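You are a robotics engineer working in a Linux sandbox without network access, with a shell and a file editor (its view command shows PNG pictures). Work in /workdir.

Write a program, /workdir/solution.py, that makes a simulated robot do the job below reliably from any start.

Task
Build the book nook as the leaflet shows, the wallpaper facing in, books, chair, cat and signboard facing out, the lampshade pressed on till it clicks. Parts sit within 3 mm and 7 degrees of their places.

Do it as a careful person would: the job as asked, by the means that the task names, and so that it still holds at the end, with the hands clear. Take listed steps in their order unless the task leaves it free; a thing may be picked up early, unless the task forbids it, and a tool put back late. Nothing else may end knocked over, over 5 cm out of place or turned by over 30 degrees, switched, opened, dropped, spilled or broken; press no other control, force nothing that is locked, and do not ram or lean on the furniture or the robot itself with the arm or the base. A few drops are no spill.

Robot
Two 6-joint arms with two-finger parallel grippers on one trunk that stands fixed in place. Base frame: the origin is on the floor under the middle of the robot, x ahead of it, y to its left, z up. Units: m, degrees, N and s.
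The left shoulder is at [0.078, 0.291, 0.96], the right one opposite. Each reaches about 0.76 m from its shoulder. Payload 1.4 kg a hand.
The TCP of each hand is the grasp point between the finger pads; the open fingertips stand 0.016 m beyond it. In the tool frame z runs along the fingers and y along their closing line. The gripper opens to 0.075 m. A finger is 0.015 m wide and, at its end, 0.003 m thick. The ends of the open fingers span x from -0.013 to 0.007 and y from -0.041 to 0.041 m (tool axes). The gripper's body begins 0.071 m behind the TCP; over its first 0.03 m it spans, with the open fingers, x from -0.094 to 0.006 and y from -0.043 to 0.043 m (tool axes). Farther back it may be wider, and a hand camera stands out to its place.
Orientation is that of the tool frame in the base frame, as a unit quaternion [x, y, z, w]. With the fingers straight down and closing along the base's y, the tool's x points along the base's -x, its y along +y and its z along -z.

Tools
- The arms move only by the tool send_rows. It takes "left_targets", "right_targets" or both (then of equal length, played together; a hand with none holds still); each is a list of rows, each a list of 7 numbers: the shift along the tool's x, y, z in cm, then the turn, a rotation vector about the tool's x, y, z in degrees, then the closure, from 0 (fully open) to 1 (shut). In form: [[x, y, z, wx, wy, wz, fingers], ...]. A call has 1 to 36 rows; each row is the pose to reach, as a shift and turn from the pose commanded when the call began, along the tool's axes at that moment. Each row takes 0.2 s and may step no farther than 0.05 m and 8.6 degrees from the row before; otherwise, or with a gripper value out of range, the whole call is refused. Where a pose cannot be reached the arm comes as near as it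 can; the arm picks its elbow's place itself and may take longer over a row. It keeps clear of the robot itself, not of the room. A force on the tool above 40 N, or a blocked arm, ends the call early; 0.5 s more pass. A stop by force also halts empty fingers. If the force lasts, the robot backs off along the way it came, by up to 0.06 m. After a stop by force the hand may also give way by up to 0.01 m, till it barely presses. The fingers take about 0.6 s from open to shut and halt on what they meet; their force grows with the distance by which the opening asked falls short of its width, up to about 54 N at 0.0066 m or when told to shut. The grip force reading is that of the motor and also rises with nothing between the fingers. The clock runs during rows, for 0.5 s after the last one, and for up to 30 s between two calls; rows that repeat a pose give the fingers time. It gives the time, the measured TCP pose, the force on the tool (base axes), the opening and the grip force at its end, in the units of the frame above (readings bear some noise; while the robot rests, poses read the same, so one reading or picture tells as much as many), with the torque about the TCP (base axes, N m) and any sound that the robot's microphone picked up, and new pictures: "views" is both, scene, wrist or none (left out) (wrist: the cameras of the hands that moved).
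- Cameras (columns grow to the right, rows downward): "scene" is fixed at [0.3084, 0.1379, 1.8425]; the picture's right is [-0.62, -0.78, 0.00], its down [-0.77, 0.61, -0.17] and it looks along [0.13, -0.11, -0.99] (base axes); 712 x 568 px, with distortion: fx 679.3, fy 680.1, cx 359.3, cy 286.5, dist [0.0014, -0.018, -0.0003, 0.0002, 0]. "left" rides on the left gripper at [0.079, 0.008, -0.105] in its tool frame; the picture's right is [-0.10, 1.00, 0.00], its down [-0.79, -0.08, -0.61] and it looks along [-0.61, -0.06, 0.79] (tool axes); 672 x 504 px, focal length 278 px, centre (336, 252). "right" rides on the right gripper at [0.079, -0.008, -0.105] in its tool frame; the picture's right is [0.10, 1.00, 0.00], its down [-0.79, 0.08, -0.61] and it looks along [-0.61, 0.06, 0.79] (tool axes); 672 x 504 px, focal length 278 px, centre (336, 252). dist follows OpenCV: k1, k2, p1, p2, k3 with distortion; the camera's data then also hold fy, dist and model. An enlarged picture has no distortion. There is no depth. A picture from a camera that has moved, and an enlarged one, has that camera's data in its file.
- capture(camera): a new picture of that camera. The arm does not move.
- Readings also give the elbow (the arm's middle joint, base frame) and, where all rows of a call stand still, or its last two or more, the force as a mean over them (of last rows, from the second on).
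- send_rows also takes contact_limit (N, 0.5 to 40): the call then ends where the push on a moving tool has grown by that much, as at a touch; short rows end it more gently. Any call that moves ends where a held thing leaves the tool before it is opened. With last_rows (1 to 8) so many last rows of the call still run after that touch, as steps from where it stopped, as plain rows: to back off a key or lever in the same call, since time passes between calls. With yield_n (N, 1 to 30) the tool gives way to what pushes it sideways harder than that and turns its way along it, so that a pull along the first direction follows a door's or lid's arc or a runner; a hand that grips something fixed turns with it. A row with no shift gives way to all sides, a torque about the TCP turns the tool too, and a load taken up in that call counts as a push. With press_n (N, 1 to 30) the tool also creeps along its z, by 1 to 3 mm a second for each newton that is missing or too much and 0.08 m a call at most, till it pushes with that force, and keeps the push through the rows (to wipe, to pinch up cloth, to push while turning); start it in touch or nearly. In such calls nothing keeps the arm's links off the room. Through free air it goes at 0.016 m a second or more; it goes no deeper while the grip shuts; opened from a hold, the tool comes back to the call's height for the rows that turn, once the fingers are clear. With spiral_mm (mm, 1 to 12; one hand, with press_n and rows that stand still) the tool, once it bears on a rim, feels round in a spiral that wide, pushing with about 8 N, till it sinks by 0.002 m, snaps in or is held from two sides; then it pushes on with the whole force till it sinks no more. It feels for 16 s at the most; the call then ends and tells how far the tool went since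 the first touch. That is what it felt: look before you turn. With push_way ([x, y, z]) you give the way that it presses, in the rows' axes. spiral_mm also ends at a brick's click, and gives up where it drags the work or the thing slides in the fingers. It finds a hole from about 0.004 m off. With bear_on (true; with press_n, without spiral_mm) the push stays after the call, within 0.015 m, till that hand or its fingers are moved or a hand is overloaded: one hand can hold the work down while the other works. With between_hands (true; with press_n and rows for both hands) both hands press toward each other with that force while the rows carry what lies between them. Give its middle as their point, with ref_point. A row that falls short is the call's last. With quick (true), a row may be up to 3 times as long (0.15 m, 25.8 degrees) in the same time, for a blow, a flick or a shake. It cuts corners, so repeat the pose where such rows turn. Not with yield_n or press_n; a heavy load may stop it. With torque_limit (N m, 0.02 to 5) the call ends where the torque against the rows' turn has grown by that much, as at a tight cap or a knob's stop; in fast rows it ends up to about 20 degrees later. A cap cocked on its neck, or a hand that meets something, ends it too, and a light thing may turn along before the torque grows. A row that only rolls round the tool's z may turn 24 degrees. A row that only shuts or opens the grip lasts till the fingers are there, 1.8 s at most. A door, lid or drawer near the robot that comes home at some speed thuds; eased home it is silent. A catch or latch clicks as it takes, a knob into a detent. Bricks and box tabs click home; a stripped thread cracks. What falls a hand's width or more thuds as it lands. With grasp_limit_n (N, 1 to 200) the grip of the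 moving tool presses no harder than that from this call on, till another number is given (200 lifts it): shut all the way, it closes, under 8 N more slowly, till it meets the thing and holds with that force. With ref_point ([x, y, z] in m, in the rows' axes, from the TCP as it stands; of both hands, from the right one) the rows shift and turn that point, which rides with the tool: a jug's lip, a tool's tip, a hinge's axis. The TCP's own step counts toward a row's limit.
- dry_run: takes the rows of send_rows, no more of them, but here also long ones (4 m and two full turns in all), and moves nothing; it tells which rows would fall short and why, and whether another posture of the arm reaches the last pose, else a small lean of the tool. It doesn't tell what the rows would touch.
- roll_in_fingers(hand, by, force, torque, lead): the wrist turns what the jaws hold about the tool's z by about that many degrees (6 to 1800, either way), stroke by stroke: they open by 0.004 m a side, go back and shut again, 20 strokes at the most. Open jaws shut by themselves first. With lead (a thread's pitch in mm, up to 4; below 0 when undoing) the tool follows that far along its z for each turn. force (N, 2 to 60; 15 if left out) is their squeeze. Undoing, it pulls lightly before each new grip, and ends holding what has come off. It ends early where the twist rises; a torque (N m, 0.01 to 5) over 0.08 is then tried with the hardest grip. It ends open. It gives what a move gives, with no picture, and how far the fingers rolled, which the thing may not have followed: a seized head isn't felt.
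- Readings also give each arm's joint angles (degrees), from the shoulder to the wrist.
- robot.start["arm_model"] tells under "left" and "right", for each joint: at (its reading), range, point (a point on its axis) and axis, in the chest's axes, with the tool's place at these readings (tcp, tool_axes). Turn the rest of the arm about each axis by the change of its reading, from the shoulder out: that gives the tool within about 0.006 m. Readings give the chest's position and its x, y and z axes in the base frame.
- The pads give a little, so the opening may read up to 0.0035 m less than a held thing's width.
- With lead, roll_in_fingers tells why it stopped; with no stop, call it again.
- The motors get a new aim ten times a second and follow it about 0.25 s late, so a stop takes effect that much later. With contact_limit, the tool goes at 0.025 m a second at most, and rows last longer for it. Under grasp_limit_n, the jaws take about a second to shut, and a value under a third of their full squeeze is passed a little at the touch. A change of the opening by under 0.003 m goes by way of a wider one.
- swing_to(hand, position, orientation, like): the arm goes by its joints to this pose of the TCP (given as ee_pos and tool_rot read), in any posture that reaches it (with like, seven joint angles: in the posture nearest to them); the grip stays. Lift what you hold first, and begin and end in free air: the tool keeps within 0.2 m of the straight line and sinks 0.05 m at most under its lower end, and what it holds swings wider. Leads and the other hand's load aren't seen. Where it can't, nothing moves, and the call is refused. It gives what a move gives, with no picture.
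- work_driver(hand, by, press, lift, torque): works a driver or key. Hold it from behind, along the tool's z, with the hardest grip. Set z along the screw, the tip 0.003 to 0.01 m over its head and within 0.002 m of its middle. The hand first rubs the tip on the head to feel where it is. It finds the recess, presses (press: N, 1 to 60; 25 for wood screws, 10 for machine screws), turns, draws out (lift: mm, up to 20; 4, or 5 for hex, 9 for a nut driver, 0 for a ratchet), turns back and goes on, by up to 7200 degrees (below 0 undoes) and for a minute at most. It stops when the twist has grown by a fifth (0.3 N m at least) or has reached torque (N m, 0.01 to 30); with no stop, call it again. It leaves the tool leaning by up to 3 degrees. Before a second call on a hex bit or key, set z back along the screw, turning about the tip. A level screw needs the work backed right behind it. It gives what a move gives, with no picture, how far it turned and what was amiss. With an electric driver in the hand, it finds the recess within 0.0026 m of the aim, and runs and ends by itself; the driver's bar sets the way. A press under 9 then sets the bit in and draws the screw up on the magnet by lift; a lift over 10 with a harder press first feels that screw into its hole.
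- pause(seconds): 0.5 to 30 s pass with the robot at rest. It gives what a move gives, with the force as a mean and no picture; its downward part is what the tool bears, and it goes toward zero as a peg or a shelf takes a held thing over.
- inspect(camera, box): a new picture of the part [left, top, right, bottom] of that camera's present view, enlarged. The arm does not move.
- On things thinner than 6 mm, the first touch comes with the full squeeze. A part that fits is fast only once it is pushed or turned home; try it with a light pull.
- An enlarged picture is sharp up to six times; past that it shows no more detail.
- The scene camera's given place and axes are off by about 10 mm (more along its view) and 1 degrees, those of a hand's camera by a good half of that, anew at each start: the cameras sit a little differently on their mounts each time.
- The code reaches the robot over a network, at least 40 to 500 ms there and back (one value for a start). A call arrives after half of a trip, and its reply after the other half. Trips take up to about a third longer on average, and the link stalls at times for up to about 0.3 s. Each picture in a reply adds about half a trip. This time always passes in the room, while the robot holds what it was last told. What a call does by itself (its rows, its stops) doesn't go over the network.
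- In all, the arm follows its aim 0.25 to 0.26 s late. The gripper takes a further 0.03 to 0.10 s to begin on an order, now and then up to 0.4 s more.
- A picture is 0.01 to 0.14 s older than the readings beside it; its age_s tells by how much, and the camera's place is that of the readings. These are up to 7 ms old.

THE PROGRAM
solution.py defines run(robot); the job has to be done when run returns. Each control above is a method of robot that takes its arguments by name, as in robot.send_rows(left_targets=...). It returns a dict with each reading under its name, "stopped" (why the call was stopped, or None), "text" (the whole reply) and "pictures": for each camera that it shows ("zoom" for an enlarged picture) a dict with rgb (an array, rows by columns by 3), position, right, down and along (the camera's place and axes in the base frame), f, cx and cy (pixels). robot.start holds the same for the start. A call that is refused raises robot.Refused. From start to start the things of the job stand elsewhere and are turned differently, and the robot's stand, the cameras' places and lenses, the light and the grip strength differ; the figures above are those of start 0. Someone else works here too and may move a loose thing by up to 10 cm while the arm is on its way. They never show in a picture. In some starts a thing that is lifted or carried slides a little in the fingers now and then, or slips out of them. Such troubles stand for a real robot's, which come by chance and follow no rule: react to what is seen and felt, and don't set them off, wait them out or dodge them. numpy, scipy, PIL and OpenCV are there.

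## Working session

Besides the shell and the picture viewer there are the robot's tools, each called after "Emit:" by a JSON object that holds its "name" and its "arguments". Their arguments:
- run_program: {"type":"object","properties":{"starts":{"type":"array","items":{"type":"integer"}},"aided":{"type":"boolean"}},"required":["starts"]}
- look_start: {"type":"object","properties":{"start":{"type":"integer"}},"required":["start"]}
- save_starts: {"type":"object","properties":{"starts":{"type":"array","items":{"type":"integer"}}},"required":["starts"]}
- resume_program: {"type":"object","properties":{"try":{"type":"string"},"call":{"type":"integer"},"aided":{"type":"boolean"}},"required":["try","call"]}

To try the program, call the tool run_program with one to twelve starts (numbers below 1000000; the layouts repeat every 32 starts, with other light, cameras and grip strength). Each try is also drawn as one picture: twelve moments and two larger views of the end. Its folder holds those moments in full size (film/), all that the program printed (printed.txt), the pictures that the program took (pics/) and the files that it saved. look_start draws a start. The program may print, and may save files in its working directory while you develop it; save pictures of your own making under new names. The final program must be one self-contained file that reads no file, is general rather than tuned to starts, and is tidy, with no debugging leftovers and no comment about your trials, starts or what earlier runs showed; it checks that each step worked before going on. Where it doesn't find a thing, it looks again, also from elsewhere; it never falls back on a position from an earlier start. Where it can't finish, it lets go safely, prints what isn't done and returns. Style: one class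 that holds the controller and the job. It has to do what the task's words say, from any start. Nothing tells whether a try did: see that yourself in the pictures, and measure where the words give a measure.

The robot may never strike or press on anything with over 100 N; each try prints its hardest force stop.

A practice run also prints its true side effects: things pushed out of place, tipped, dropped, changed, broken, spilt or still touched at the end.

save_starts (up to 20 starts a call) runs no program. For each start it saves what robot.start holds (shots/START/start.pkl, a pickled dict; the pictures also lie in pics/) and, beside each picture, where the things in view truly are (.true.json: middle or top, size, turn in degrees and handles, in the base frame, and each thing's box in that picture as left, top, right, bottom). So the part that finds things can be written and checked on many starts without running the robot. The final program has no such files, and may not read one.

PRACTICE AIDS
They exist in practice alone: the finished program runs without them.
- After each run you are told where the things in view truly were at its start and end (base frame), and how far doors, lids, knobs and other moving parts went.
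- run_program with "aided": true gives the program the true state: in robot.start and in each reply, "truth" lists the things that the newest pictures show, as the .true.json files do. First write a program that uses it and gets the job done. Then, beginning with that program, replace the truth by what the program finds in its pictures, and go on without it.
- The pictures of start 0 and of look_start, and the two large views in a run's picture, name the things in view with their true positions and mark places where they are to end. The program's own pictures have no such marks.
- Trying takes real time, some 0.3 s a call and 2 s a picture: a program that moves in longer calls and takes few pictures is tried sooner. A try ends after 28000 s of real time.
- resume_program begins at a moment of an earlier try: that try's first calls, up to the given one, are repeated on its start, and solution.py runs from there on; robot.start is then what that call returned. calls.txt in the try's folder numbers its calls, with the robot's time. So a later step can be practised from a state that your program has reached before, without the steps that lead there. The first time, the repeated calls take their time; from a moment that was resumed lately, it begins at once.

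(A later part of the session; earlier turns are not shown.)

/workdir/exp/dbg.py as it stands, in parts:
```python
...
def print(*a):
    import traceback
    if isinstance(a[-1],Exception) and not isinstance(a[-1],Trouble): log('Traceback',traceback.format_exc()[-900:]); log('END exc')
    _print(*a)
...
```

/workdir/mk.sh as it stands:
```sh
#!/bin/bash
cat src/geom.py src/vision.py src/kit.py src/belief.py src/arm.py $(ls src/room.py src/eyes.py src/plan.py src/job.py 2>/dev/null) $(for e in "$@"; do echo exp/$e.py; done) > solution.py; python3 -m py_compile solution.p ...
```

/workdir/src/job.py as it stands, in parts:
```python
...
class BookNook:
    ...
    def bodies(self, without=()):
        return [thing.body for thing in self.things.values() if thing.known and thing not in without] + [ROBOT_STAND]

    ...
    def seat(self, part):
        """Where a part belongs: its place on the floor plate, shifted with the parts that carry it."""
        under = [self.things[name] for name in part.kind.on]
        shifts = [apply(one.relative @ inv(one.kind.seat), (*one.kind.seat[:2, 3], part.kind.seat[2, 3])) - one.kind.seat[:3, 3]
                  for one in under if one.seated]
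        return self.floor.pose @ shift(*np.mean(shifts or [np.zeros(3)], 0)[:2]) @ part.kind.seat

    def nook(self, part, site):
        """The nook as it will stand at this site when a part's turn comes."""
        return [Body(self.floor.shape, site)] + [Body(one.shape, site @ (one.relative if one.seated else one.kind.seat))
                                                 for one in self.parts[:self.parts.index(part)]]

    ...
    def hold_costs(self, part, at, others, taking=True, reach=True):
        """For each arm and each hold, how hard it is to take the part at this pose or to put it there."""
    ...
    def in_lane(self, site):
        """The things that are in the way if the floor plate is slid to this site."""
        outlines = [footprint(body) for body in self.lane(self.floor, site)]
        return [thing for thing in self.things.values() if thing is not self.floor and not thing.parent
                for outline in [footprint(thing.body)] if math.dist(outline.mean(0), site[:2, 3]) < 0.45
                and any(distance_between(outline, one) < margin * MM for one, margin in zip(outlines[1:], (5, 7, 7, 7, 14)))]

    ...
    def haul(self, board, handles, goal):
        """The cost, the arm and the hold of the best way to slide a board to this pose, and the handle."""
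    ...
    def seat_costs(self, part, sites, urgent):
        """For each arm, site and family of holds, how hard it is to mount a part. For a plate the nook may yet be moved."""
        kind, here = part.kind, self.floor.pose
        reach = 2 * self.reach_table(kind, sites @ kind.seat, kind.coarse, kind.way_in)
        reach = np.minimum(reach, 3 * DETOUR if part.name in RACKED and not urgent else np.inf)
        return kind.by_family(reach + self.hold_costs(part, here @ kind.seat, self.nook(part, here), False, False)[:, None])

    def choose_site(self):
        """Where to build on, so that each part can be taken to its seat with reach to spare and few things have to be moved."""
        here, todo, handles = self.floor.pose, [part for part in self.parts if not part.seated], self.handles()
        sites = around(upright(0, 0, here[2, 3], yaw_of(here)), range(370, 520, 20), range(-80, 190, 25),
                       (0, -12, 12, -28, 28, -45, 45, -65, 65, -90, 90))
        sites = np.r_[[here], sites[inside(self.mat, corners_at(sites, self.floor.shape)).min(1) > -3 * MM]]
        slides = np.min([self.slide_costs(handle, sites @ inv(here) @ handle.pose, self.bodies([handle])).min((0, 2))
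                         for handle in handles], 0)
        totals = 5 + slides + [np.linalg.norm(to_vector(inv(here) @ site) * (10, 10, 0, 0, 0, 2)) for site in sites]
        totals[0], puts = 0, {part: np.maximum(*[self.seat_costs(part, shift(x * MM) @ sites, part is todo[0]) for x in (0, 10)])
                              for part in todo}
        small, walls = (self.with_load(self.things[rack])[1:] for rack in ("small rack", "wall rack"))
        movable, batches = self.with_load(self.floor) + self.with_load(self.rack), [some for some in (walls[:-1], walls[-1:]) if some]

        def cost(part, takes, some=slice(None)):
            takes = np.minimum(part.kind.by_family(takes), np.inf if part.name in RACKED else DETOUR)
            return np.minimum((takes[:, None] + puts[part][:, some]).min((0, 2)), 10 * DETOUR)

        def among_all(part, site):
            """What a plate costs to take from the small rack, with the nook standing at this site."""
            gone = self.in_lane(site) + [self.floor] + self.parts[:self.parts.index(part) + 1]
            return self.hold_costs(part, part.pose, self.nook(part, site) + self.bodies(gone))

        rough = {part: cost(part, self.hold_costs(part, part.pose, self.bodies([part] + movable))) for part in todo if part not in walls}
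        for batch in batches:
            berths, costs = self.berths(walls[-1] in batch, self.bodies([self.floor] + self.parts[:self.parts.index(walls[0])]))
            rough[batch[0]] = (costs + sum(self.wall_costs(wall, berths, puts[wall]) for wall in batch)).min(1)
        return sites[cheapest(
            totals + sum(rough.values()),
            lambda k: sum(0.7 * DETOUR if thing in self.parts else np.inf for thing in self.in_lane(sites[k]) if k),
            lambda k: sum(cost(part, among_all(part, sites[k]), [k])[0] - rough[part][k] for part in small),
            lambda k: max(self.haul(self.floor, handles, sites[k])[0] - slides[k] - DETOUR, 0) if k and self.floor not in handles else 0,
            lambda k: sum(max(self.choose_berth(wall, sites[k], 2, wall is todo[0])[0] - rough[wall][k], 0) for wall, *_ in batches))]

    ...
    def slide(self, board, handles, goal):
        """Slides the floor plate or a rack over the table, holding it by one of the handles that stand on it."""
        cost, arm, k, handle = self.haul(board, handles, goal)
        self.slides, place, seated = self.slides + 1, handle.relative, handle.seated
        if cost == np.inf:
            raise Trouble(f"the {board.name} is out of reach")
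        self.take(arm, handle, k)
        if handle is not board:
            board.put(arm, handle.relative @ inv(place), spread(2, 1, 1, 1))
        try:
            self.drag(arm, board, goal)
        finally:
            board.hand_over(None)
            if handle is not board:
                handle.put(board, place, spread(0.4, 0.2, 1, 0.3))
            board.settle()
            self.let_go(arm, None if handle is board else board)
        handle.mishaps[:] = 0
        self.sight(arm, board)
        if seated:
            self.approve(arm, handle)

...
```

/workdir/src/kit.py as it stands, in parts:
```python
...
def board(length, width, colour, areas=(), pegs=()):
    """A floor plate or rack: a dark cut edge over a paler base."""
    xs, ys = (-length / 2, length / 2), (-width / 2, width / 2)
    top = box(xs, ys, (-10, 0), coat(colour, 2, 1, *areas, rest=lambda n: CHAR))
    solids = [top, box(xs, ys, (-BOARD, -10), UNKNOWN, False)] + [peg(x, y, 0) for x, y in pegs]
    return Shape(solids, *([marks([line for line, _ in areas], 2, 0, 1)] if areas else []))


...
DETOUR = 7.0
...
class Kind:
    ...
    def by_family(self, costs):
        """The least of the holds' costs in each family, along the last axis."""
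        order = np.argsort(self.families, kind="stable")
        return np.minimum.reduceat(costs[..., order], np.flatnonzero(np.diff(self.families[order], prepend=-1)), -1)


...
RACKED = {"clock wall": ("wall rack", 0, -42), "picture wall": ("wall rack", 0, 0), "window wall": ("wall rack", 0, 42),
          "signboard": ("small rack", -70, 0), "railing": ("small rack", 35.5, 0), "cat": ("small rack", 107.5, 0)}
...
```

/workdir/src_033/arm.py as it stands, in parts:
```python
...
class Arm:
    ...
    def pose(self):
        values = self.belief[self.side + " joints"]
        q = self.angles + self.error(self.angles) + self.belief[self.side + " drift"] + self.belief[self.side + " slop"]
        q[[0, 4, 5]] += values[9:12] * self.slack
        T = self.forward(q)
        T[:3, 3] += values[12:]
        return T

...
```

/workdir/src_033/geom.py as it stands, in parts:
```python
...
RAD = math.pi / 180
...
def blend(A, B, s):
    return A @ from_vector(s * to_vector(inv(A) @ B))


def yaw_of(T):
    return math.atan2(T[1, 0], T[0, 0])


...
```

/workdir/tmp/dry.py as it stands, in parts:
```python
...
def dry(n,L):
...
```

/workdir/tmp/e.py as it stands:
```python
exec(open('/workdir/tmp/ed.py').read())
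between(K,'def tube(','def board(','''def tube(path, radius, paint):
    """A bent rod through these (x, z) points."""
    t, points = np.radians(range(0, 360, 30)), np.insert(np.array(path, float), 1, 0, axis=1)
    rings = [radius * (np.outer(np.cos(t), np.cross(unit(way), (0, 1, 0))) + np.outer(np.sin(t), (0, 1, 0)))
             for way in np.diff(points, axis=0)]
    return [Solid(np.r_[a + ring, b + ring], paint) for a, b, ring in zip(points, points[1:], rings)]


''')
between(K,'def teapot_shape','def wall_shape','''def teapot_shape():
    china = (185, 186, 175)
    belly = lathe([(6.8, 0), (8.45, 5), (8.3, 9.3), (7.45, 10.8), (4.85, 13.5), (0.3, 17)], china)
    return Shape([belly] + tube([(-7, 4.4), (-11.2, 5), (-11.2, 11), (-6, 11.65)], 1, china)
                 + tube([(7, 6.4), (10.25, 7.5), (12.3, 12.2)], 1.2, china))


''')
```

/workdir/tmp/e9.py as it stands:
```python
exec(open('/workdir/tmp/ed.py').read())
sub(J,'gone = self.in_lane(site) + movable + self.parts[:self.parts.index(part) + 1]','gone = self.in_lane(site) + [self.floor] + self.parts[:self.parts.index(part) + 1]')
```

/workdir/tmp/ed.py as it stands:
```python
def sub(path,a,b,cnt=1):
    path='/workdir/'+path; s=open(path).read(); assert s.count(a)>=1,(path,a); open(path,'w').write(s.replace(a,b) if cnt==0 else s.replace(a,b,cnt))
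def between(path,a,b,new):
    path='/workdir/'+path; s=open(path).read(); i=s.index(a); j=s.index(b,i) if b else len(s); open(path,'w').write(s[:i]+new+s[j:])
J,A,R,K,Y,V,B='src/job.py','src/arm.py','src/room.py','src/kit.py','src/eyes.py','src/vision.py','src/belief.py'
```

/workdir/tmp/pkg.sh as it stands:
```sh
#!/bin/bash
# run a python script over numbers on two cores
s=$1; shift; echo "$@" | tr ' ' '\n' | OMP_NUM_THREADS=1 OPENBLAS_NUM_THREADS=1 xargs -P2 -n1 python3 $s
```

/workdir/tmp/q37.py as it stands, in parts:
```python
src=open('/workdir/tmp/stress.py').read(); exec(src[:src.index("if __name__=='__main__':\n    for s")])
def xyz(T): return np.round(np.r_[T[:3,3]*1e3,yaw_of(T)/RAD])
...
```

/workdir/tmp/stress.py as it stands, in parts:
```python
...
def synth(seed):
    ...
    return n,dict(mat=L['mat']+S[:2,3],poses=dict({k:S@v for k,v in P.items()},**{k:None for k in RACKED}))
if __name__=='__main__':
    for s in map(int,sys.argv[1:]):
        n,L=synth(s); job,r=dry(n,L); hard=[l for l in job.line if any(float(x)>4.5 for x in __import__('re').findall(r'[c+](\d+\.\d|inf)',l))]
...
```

```bash
cd /workdir && cat > tmp/e10.py <<'EOF'
exec(open('/workdir/tmp/ed.py').read())
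sub(J,'(0, -12, 12, -28, 28, -45, 45, -65, 65, -90, 90))','(0, -12, 12, -28, 28, -45, 45, -65, 65, -90, 90, -120, 120))')
sub(J,'''                         for handle in handles], 0)
''','''                         for handle in handles], 0, initial=2 * DETOUR if self.floor in handles else np.inf)
''')
sub(J,'''        """Slides the floor plate or a rack over the table, holding it by one of the handles that stand on it."""
        cost, arm, k, handle = self.haul(board, handles, goal)
''','''        """Slides the floor plate or a rack toward a pose, as far as one grip goes, by a handle that stands on it."""
        for goal in [blend(board.pose, goal, share) for share in (1, 0.8, 0.6, 0.4)]:
            cost, arm, k, handle = self.haul(board, handles, goal)
            if cost < np.inf:
                break
''')
EOF
python3 tmp/e10.py; FAST=1 tmp/pkg.sh tmp/stress.py 2 26 37 1; cat > tmp/q38.py <<'EOF'
src=open('/workdir/tmp/stress.py').read(); exec(src[:src.index("if __name__=='__main__':\n    for s")])
def xyz(T): return np.round(np.r_[T[:3,3]*1e3,yaw_of(T)/RAD])
np.set_printoptions(precision=1,linewidth=200)
n,L=synth(15); job,r=dry(n,L); p=job.things['cat']
print(job.hold_costs(p,p.pose,job.bodies([p])).reshape(4,-1)); print(job.hold_costs(p,job.seat(p),job.bodies([p]),False).reshape(4,-1)); print(job.seat_costs(p,job.floor.pose[None],True)[:,0][:,p.kind.families].reshape(4,-1))
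EOF
FAST=1 python3 tmp/q38.py
```

```text
S2 34 ok sim 552s pics 169 cpu 17s 175 -72 -96 stows 4 slides 5 
S26 34 ok sim 554s pics 174 cpu 26s -175 -81 -87 stows 5 slides 5 clock wa l l53 c6.2
S37 33 ok sim 497s pics 160 cpu 24s -166 -78 -84 stows 3 slides 4 
S1 33 ok sim 535s pics 166 cpu 25s 179 -93 -83 stows 4 slides 4 clock wa l l38 c10.1 sk13
[[inf inf inf inf inf inf 3.3 0.7 0.9 1.3 inf inf inf]
 [3.3 1.  0.6 0.6 2.4 inf inf inf inf inf inf inf inf]
 [inf inf inf inf inf inf inf inf inf inf inf inf inf]
 [inf inf inf inf inf inf inf inf inf inf inf inf inf]]
[[inf 1.9 1.5 1.3 0.2 1.1 inf inf inf inf inf inf inf]
 [inf inf inf inf inf inf inf inf inf inf inf inf inf]
 [2.4 1.9 1.6 1.4 0.3 1.2 inf inf inf inf inf inf inf]
 [inf 3.  0.8 0.8 1.6 inf inf inf inf inf inf inf inf]]
[[inf 2.2 1.6 1.5 0.4 0.4 0.6 0.8 1.  1.3 1.5 1.7 1.9]
 [inf inf inf inf inf inf inf inf inf inf inf inf inf]
 [2.7 2.1 1.8 1.6 0.5 0.6 0.7 1.  1.3 1.6 1.9 2.1 2.3]
 [1.7 1.3 1.  1.4 3.2 inf inf inf inf inf inf inf inf]]
```

```bash
cd /workdir && cat > tmp/e11.py <<'EOF'
exec(open('/workdir/tmp/ed.py').read())
between(J,'        def cost(part, takes, some=slice(None)):','        for batch in batches:','''        def estimate(part):
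            takes = part.kind.by_family(self.hold_costs(part, part.pose, self.bodies([part] + movable)))
            takes = np.minimum(takes, np.inf if part.name in RACKED else DETOUR)
            return np.minimum((takes[:, None] + puts[part]).min((0, 2)), 10 * DETOUR)

        def among_all(part, site):
            """What a plate from the small rack costs among all things, with the nook standing at this site."""
            gone = self.in_lane(site) + [self.floor] + self.parts[:self.parts.index(part) + 1]
            others = self.nook(part, site) + self.bodies(gone)
            costs = self.hold_costs(part, part.pose, others) + self.hold_costs(part, site @ part.kind.seat, others, False)
            return min(costs.min(), 10 * DETOUR)

        rough = {part: estimate(part) for part in todo if part not in walls}
''')
sub(J,'lambda k: sum(cost(part, among_all(part, sites[k]), [k])[0] - rough[part][k] for part in small),','lambda k: sum(max(among_all(part, sites[k]) - rough[part][k], 0) for part in small),')
EOF
python3 tmp/e11.py; grep -n "def choose_site" -A42 src/job.py; FAST=1 tmp/pkg.sh tmp/stress.py 15 3;  FAST=1 tmp/pkg.sh tmp/dry.py $(seq 32 43) | sed -E 's/ c[0-9.+inf]+//g' | grep -oE '^[0-9]+ .*|(floor|railing|armchair|clock wa) [lr] l-?[0-9]+( sk-?[0-9]+)? SLIDE[^|]*'
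```

```text
538:    def choose_site(self):
539-        """Where to build on, so that each part can be taken to its seat with reach to spare and few things have to be moved."""
540-        here, todo, handles = self.floor.pose, [part for part in self.parts if not part.seated], self.handles()
541-        sites = around(upright(0, 0, here[2, 3], yaw_of(here)), range(370, 520, 20), range(-80, 190, 25),
542-                       (0, -12, 12, -28, 28, -45, 45, -65, 65, -90, 90, -120, 120))
543-        sites = np.r_[[here], sites[inside(self.mat, corners_at(sites, self.floor.shape)).min(1) > -3 * MM]]
544-        slides = np.min([self.slide_costs(handle, sites @ inv(here) @ handle.pose, self.bodies([handle])).min((0, 2))
545-                         for handle in handles], 0, initial=2 * DETOUR if self.floor in handles else np.inf)
546-        totals = 5 + slides + [np.linalg.norm(to_vector(inv(here) @ site) * (10, 10, 0, 0, 0, 2)) for site in sites]
547-        totals[0], puts = 0, {part: np.maximum(*[self.seat_costs(part, shift(x * MM) @ sites, part is todo[0]) for x in (0, 10)])
548-                              for part in todo}
549-        small, walls = (self.with_load(self.things[rack])[1:] for rack in ("small rack", "wall rack"))
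550-        movable, batches = self.with_load(self.floor) + self.with_load(self.rack), [some for some in (walls[:-1], walls[-1:]) if some]
551-
552-        def estimate(part):
553-            takes = part.kind.by_family(self.hold_costs(part, part.pose, self.bodies([part] + movable)))
554-            takes = np.minimum(takes, np.inf if part.name in RACKED else DETOUR)
555-            return np.minimum((takes[:, None] + puts[part]).min((0, 2)), 10 * DETOUR)
556-
557-        def among_all(part, site):
558-            """What a plate from the small rack costs among all things, with the nook standing at this site."""
559-            gone = self.in_lane(site) + [self.floor] + self.parts[:self.parts.index(part) + 1]
560-            others = self.nook(part, site) + self.bodies(gone)
561-            costs = self.hold_costs(part, part.pose, others) + self.hold_costs(part, site @ part.kind.seat, others, False)
562-            return min(costs.min(), 10 * DETOUR)
563-
564-        rough = {part: estimate(part) for part in todo if part not in walls}
565-        for batch in batches:
566-            berths, costs = self.berths(walls[-1] in batch, self.bodies([self.floor] + self.parts[:self.parts.index(walls[0])]))
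567-            rough[batch[0]] = (costs + sum(self.wall_costs(wall, berths, puts[wall]) for wall in batch)).min(1)
568-        return sites[cheapest(
569-            totals + sum(rough.values()),
570-            lambda k: sum(0.7 * DETOUR if thing in self.parts else np.inf for thing in self.in_lane(sites[k]) if k),
571-            lambda k: sum(max(among_all(part, sites[k]) - rough[part][k], 0) for part in small),
572-            lambda k: max(self.haul(self.floor, handles, sites[k])[0] - slides[k] - DETOUR, 0) if k and self.floor not in handles else 0,
573-            lambda k: sum(max(self.choose_berth(wall, sites[k], 2, wall is todo[0])[0] - rough[wall][k], 0) for wall, *_ in batches))]
574-
575-    def choose_berth(self, first, site, tries=8, urgent=False):
576-        """The cost and the pose to slide the wall rack to, so that this part can be had, and the walls that come next."""
577-        *walls, clock = self.with_load(self.rack)[1:]
578-        walls, inverse = [clock] if first is clock else walls, inv(self.rack.pose)
579-        berths, costs = self.berths(first is clock, self.outlook(first, site) + [first.body] if first in walls else self.bodies())
580-        puts = {wall: self.seat_costs(wall, site[None], urgent and wall is first) for wall in walls}
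S3 35 ok sim 479s pics 146 cpu 20s 5 -78 -95 stows 2 slides 1 
S15 35 ok sim 488s pics 151 cpu 22s 74 -64 -90 stows 3 slides 1 
32 ok sim 498s pics 157 cpu 18s 
floor l l15 SLIDE[0.56 0.12]-87>[0.43 0.12]-87  
clock wa l l0 SLIDE[0.57 0.31]-101>[0.55 0.31]-56  
clock wa l l8 SLIDE[0.55 0.31]-56>[0.54 0.31]-77  
33 ok sim 492s pics 160 cpu 19s 
floor l l38 SLIDE[ 0.58 -0.02]-174>[ 0.43 -0.03]-84  
clock wa l l38 sk13 SLIDE[0.61 0.22]-91>[0.59 0.25]-31  
clock wa l l22 SLIDE[0.59 0.25]-31>[0.57 0.24]-83  
clock wa l l0 SLIDE[0.57 0.24]-83>[0.58 0.25]-115  
34 ok sim 503s pics 160 cpu 18s 
floor l l15 SLIDE[0.55 0.09]-91>[0.43 0.1 ]-91  
clock wa l l38 SLIDE[0.62 0.3 ]-72>[0.62 0.27]-12  
clock wa l l47 SLIDE[0.62 0.27]-12>[0.62 0.29]-80  
clock wa l l43 SLIDE[0.62 0.29]-80>[0.59 0.29]-88  
35 ok sim 506s pics 151 cpu 23s 
floor l l8 SLIDE[0.46 0.11]-178>[0.41 0.04]-178  
36 ok sim 445s pics 146 cpu 20s 
floor l l8 SLIDE[0.5  0.08]110>[0.37 0.04]175  
37 ok sim 501s pics 151 cpu 18s 
floor l l15 SLIDE[0.52 0.03]-89>[0.39 0.04]-101  
38 ok sim 539s pics 162 cpu 16s 
floor l l15 SLIDE[0.57 0.14]-102>[0.43 0.17]-90  
clock wa l l22 SLIDE[0.58 0.41]-66>[0.58 0.38]-21  
clock wa l l22 SLIDE[0.58 0.38]-21>[0.57 0.37]-74  
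39 ok sim 495s pics 151 cpu 18s 
floor l l30 SLIDE[0.55 0.04]-69>[0.39 0.04]-4  
40 ok sim 554s pics 172 cpu 19s 
floor l l15 SLIDE[0.56 0.12]-95>[0.47 0.14]-83  
clock wa l l8 SLIDE[0.54 0.37]-90>[0.54 0.37]-60  
clock wa l l8 SLIDE[0.54 0.37]-60>[0.53 0.37]-74  
41 ok sim 451s pics 151 cpu 18s 
floor l l15 SLIDE[0.51 0.06]-86>[0.43 0.07]-86  
42 ok sim 534s pics 162 cpu 22s 
floor r l22 SLIDE[0.5  0.01]-90>[ 0.37 -0.01]-90  
clock wa l l15 SLIDE[0.56 0.24]-94>[0.56 0.24]-49  
clock wa l l15 SLIDE[0.56 0.24]-49>[0.54 0.26]-94  
43 ok sim 539s pics 160 cpu 19s 
floor l l15 SLIDE[0.55 0.11]-92>[0.43 0.12]-92  
clock wa l l15 SLIDE[0.54 0.31]-95>[0.52 0.37]-170  
clock wa l l8 SLIDE[0.52 0.37]-170>[0.56 0.34]-65  
clock wa l l8 SLIDE[0.56 0.34]-65>[0.54 0.33]-79  
```

```bash
cd /workdir && rm -rf src_034 && cp -r src src_034 && ./mk.sh dbg && ls runs | tail -5
```

```text
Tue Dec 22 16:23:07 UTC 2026
032_start69
032_start74
033_start66
033_start67
033_start69
```

Emit:
{"name": "run_program", "arguments": {"starts": [66,12,13]}}

```text
start 66: the program ran to its end; ended at 1617 s after 786 calls; force stops 0; side effects: none; picture: runs/034_start66/film.png
truly, at the start (base frame, m): model floor middle [0.553, 0.094, 0.75], turned -90.0 degrees; model bookshelf middle [0.43, -0.129, 0.757], turned 89.0 degrees; model bookshelf middle [0.708, -0.309, 0.757], turned -84.0 degrees; model bookshelf middle [0.462, -0.246, 0.757], turned 7.0 degrees; model armchair middle [0.408, -0.308, 0.761], turned 158.0 degrees; model pot plant middle [0.385, -0.176, 0.752], turned -89.0 degrees; model lamp stand middle [0.373, -0.134, 0.773], turned 154.0 degrees; model footstool middle [0.445, -0.196, 0.747], turned 56.0 degrees; model table leg middle [0.566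, -0.057, 0.754], turned 15.0 degrees; model table disc middle [0.68, -0.038, 0.747], turned -155.0 degrees; model teapot middle [0.57, -0.109, 0.748], turned 130.0 degrees; model window wall middle [0.661, 0.318, 0.809], turned -71.0 degrees; model picture wall middle [0.622, 0.305, 0.813], turned -71.0 degrees; model clock wall middle [0.582, 0.292, 0.813], turned -71.0 degrees; model signboard middle [0.49, 0.449, 0.762], turned -92.0 degrees; model railing middle [0.487, 0.343, 0.762], turned -92.0 degrees
truly, at the end (base frame, m): model floor middle [0.467, 0.133, 0.75], turned 8.0 degrees; model bookshelf middle [0.424, 0.171, 0.772], turned 7.0 degrees; model bookshelf middle [0.425, 0.17, 0.802], turned 7.0 degrees; model bookshelf middle [0.425, 0.17, 0.832], turned 7.0 degrees; model armchair middle [0.485, 0.149, 0.776], turned 10.0 degrees; model pot plant middle [0.426, 0.17, 0.857], turned -55.0 degrees; model lamp stand middle [0.517, 0.182, 0.788], turned -127.0 degrees; model footstool middle [0.491, 0.108, 0.762], turned -103.0 degrees; model table leg middle [0.426, 0.125, 0.767], turned 68.0 degrees; model table disc middle [0.411, 0.131, 0.772], turned -72.0 degrees; model teapot middle [0.4, 0.148, 0.762], turned 100.0 degrees; model window wall middle [0.46, 0.192, 0.81], turned 8.0 degrees; model picture wall middle [0.393, 0.122, 0.815], turned 98.0 degrees; model clock wall middle [0.542, 0.142, 0.814], turned -82.0 degrees; model signboard middle [0.473, 0.087, 0.893], turned 8.0 degrees; model railing middle [0.513, 0.079, 0.763], turned 8.0 degrees
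Trouble: the floor is not where it was
Trouble: the armchair is not where it was
Trouble: the armchair is not where it was
Trouble: the armchair is not where it was
Trouble: the armchair is not where it was
Trouble: the armchair is not where it was
Trouble: the armchair is not where it was
The book nook is built.
seated 19

start 12: the program ran to its end; ended at 458 s after 227 calls; force stops 0; side effects: none; picture: runs/034_start12/film.png
truly, at the start (base frame, m): model floor middle [0.493, 0.052, 0.75], turned 145.0 degrees; model bookshelf middle [0.373, -0.297, 0.757], turned 94.0 degrees; model bookshelf middle [0.541, -0.287, 0.757], turned 111.0 degrees; model bookshelf middle [0.432, -0.21, 0.757], turned 117.0 degrees; model armchair middle [0.576, -0.129, 0.761], turned 115.0 degrees; model pot plant middle [0.337, -0.161, 0.752], turned 53.0 degrees; model lamp stand middle [0.456, -0.342, 0.773], turned 79.0 degrees; model footstool middle [0.483, -0.086, 0.747], turned -68.0 degrees; model table leg middle [0.453, -0.133, 0.754], turned -60.0 degrees; model table disc middle [0.339, -0.05, 0.747], turned -20.0 degrees; model teapot middle [0.427, -0.092, 0.748], turned -149.0 degrees; model window wall middle [0.503, 0.33, 0.809], turned -68.0 degrees; model picture wall middle [0.464, 0.314, 0.813], turned -68.0 degrees; model clock wall middle [0.425, 0.299, 0.813], turned -68.0 degrees; model signboard middle [0.309, 0.401, 0.762], turned -81.0 degrees; model railing middle [0.325, 0.296, 0.762], turned -81.0 degrees
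truly, at the end (base frame, m): model floor middle [0.396, 0.113, 0.75], turned -171.0 degrees; model bookshelf middle [0.44, 0.076, 0.772], turned -171.0 degrees; model bookshelf middle [0.44, 0.076, 0.802], turned -171.0 degrees; model bookshelf middle [0.44, 0.075, 0.832], turned -171.0 degrees; model armchair middle [0.576, -0.129, 0.761], turned 115.0 degrees; model pot plant middle [0.439, 0.075, 0.857], turned 79.0 degrees; model lamp stand middle [0.348, 0.062, 0.788], turned 150.0 degrees; model footstool middle [0.483, -0.086, 0.747], turned -68.0 degrees; model table leg middle [0.453, -0.133, 0.754], turned -60.0 degrees; model table disc middle [0.339, -0.05, 0.747], turned -20.0 degrees; model teapot middle [0.427, -0.092, 0.748], turned -149.0 degrees; model window wall middle [0.503, 0.33, 0.809], turned -68.0 degrees; model picture wall middle [0.464, 0.314, 0.813], turned -68.0 degrees; model clock wall middle [0.425, 0.299, 0.813], turned -68.0 degrees; model signboard middle [0.309, 0.401, 0.762], turned -81.0 degrees; model railing middle [0.325, 0.296, 0.762], turned -81.0 degrees
Trouble: the armchair is out of reach
Trouble: the armchair is out of reach
Trouble: the armchair is out of reach
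Trouble: the armchair is out of reach
Trouble: the armchair is out of reach
Trouble: the armchair is out of reach
Trouble: the armchair is out of reach
Trouble: the armchair is out of reach
Trouble: the armchair is out of reach
Not done: armchair, footstool, table leg, table disc, teapot, railing, cat, window wall, picture wall, clock wall, back beam, front beam, signboard.
seated 6

start 13: the program ran to its end; ended at 573 s after 254 calls; force stops 0; side effects: none; picture: runs/034_start13/film.png
truly, at the start (base frame, m): model floor middle [0.46, 0.115, 0.75], turned -90.0 degrees; model bookshelf middle [0.367, -0.046, 0.757], turned 81.0 degrees; model bookshelf middle [0.444, 0.0, 0.757], turned 7.0 degrees; model bookshelf middle [0.443, -0.113, 0.757], turned 16.0 degrees; model armchair middle [0.611, 0.152, 0.761], turned -73.0 degrees; model pot plant middle [0.281, -0.13, 0.752], turned -63.0 degrees; model lamp stand middle [0.61, 0.056, 0.773], turned 42.0 degrees; model footstool middle [0.529, -0.214, 0.747], turned -11.0 degrees; model table leg middle [0.608, -0.017, 0.754], turned -133.0 degrees; model table disc middle [0.3, -0.217, 0.747], turned 106.0 degrees; model teapot middle [0.427, -0.186, 0.748], turned -77.0 degrees; model window wall middle [0.487, 0.373, 0.809], turned -89.0 degrees; model picture wall middle [0.445, 0.372, 0.813], turned -89.0 degrees; model clock wall middle [0.403, 0.372, 0.813], turned -89.0 degrees; model signboard middle [0.311, 0.425, 0.762], turned -85.0 degrees; model railing middle [0.32, 0.319, 0.762], turned -85.0 degrees
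truly, at the end (base frame, m): model floor middle [0.438, 0.125, 0.75], turned -90.0 degrees; model bookshelf middle [0.481, 0.162, 0.772], turned -91.0 degrees; model bookshelf middle [0.48, 0.162, 0.802], turned -91.0 degrees; model bookshelf middle [0.48, 0.162, 0.832], turned -91.0 degrees; model armchair middle [0.628, 0.137, 0.761], turned -66.0 degrees; model pot plant middle [0.479, 0.162, 0.857], turned -15.0 degrees; model lamp stand middle [0.479, 0.069, 0.788], turned 44.0 degrees; model footstool middle [0.529, -0.214, 0.747], turned -11.0 degrees; model table leg middle [0.608, -0.017, 0.754], turned -133.0 degrees; model table disc middle [0.3, -0.217, 0.747], turned 106.0 degrees; model teapot middle [0.427, -0.186, 0.748], turned -77.0 degrees; model window wall middle [0.487, 0.373, 0.809], turned -89.0 degrees; model picture wall middle [0.445, 0.372, 0.813], turned -89.0 degrees; model clock wall middle [0.403, 0.372, 0.813], turned -89.0 degrees; model signboard middle [0.311, 0.425, 0.762], turned -85.0 degrees; model railing middle [0.32, 0.319, 0.762], turned -85.0 degrees
Trouble: the teapot is not where it was
Trouble: the armchair is not where it was
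Trouble: the armchair is out of reach
Trouble: the armchair is out of reach
Trouble: the armchair is out of reach
Trouble: the armchair is out of reach
Trouble: the armchair is out of reach
Trouble: the armchair is out of reach
Trouble: the armchair is out of reach
Trouble: the armchair is out of reach
Not done: armchair, footstool, table leg, table disc, teapot, railing, cat, window wall, picture wall, clock wall, back beam, front beam, signboard.
seated 6
```

```bash
cd /workdir; python3 tmp/sum.py 034 66 | cut -c1-220 | tail -70; grep -nE "^ *> |TROUBLE|APPROVE" runs/034_start66/log.txt | sed -n '/picture wall/,$p' | cut -c1-170 | head -90
```

```text
66 stow front | stow back | slide floor@92 | !floor is not where it was c94 p49 | slide floor@99 | red she:4 | green s:4 | blue sh:3 | watch | pot pla:3 | lamp st:4 | lampsha:3 | stow armchair | armchai:3 | watch | foots
703:> take left picture wall lean 30 head 0 skew 0 [619.8 255.6 754.8 -14.3] t973 c505 cpu66
713:> mount picture wall gap 3.9 in hand [ -51.2   -0.6 -104.2   -0.4   29.6    0.5] t986 c512 cpu67
767:  > let_go t1074 c557 cpu71
772:    APPROVE p208 picture wall True [ 0.6 -0.1  0.  -0.1 -0.3  0.1]
773:> slide wall rack [619.7 255.5 754.8 -14.4] [623.  261.7 754.7 -48.4] t1079 c560 cpu72
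774:  > take left clock wall lean 30 head 0 skew 0 [609.6 215.2 754.8 -14.3] t1079 c560 cpu72
785:  > let_go t1095 c571 cpu72
788:> take left back beam lean 7.5 head 180 skew 0 [399.3 278.5 740.   89.7] t1099 c574 cpu74
793:> set_down [400. 340. 740.  90.] 5 t1112 c581 cpu74
795:  > let_go t1124 c585 cpu74
797:> slide floor [431.2  25.1 755.  -79.3] [450.  145.  755.   10.7] t1127 c588 cpu74
798:  > take left railing lean 0 head 0 skew 0 [379.1 -23.5 755.1 -79.3] t1127 c588 cpu74
831:  > let_go t1152 c602 cpu77
842:    APPROVE p225 railing True [-0.42 -0.09 -0.   -0.09 -0.23 -0.12]
843:> slide floor [449.7  68.6 755.  -36.9] [450.  145.  755.   10.7] t1157 c606 cpu77
844:  > take right armchair lean 53 head 90 skew 13 [474.4  67.6 755.  -36.7] t1157 c606 cpu77
875:  > let_go t1198 c624 cpu81
886:    APPROVE p233 armchair True [ 0.1 -0.1 -0.  -0.2 -0.1  2. ]
887:> slide floor [469.3 134.6 755.1   7.4] [450.  145.  755.   10.7] t1204 c628 cpu82
888:  > take left armchair lean 0 head 270 skew 0 [487.4 150.9 755.    9.4] t1204 c628 cpu82
895:!! TROUBLE the armchair is not where it was t1228 c633 p234
896:> review t1231 c634 cpu82
903:  > explore [] t1241 c638 cpu84
904:> slide floor [464.8 126.9 754.8   7.2] [450.  145.  755.   10.7] t1241 c638 cpu84
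905:  > take left armchair lean 0 head 270 skew 0 [482.9 143.2 754.7   9.1] t1241 c638 cpu84
912:!! TROUBLE the armchair is not where it was t1254 c641 p237
913:> review t1257 c642 cpu85
920:  > explore [] t1267 c646 cpu87
921:> slide floor [464.8 126.7 754.8   7.2] [450.  145.  755.   10.7] t1267 c646 cpu87
922:  > take left armchair lean 0 head 270 skew 0 [483.  143.  754.7   9.2] t1267 c646 cpu87
928:!! TROUBLE the armchair is not where it was t1280 c649 p240
929:> review t1283 c650 cpu87
936:  > explore [] t1293 c654 cpu89
937:> slide floor [464.8 126.7 754.8   7.2] [450.  145.  755.   10.7] t1293 c654 cpu89
938:  > take left armchair lean 0 head 270 skew 0 [483.  143.  754.7   9.2] t1293 c654 cpu89
944:!! TROUBLE the armchair is not where it was t1306 c657 p243
945:> review t1309 c658 cpu89
952:  > explore [] t1319 c662 cpu91
953:> slide floor [464.8 126.6 754.8   7.2] [450.  145.  755.   10.7] t1319 c662 cpu91
954:  > take left armchair lean 0 head 270 skew 0 [483.  142.9 754.8   9.2] t1319 c662 cpu91
961:!! TROUBLE the armchair is not where it was t1332 c665 p246
962:> review t1335 c666 cpu91
969:  > explore [] t1345 c670 cpu93
970:> slide floor [464.9 126.6 754.8   7.2] [450.  145.  755.   10.7] t1345 c670 cpu93
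971:  > take left armchair lean 0 head 270 skew 0 [483.1 142.9 754.8   9.2] t1345 c670 cpu93
978:!! TROUBLE the armchair is not where it was t1358 c673 p249
979:> review t1361 c674 cpu94
986:  > explore [] t1371 c678 cpu95
987:> take left clock wall lean 47 head 0 skew 0 [592.3 236.7 755.  -46.9] t1371 c678 cpu95
995:> mount clock wall gap 4.2 in hand [-77.5  -0.4 -83.8  -0.2  47.1   0.4] t1390 c686 cpu96
1028:  > let_go t1419 c702 cpu97
1035:    APPROVE p260 clock wall True [ 0.22  0.18  0.   -0.07 -0.01 -0.24]
1036:> take left back beam lean 7.5 head 180 skew 0 [402.1 339.5 740.  -89.6] t1424 c705 cpu98
1040:> mount back beam gap 22.7 in hand [  0.7   0.1 -19.   11.8   0.6 179.6] t1438 c712 cpu98
1083:  > let_go t1497 c731 cpu101
1091:    APPROVE p269 back beam True [-0.6 -0.2 -0.1  0.2 -0.7  0.6]
1092:> take left front beam lean 15 head 180 skew 0 [ 460.   549.5  740.1 -150.2] t1502 c734 cpu102
1096:> mount front beam gap 22.6 in hand [ -2.3   0.1 -22.2  23.5  -0.8 178.4] t1516 c742 cpu102
1136:  > let_go t1566 c762 cpu105
1141:    APPROVE p279 front beam True [-0.12  0.15 -0.03  0.   -0.21  0.15]
1142:> take left signboard lean 15 head 0 skew 0 [492.3 442.6 754.6 -92.7] t1570 c765 cpu106
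1148:> mount signboard gap 4.1 in hand [ -2.   -0.1 -26.4  -0.   15.    0.4] t1584 c772 cpu106
1170:  > let_go t1604 c782 cpu108
1175:    APPROVE p286 signboard True [-0.48 -0.19 -0.02 -0.44 -0.24 -0.14]
```

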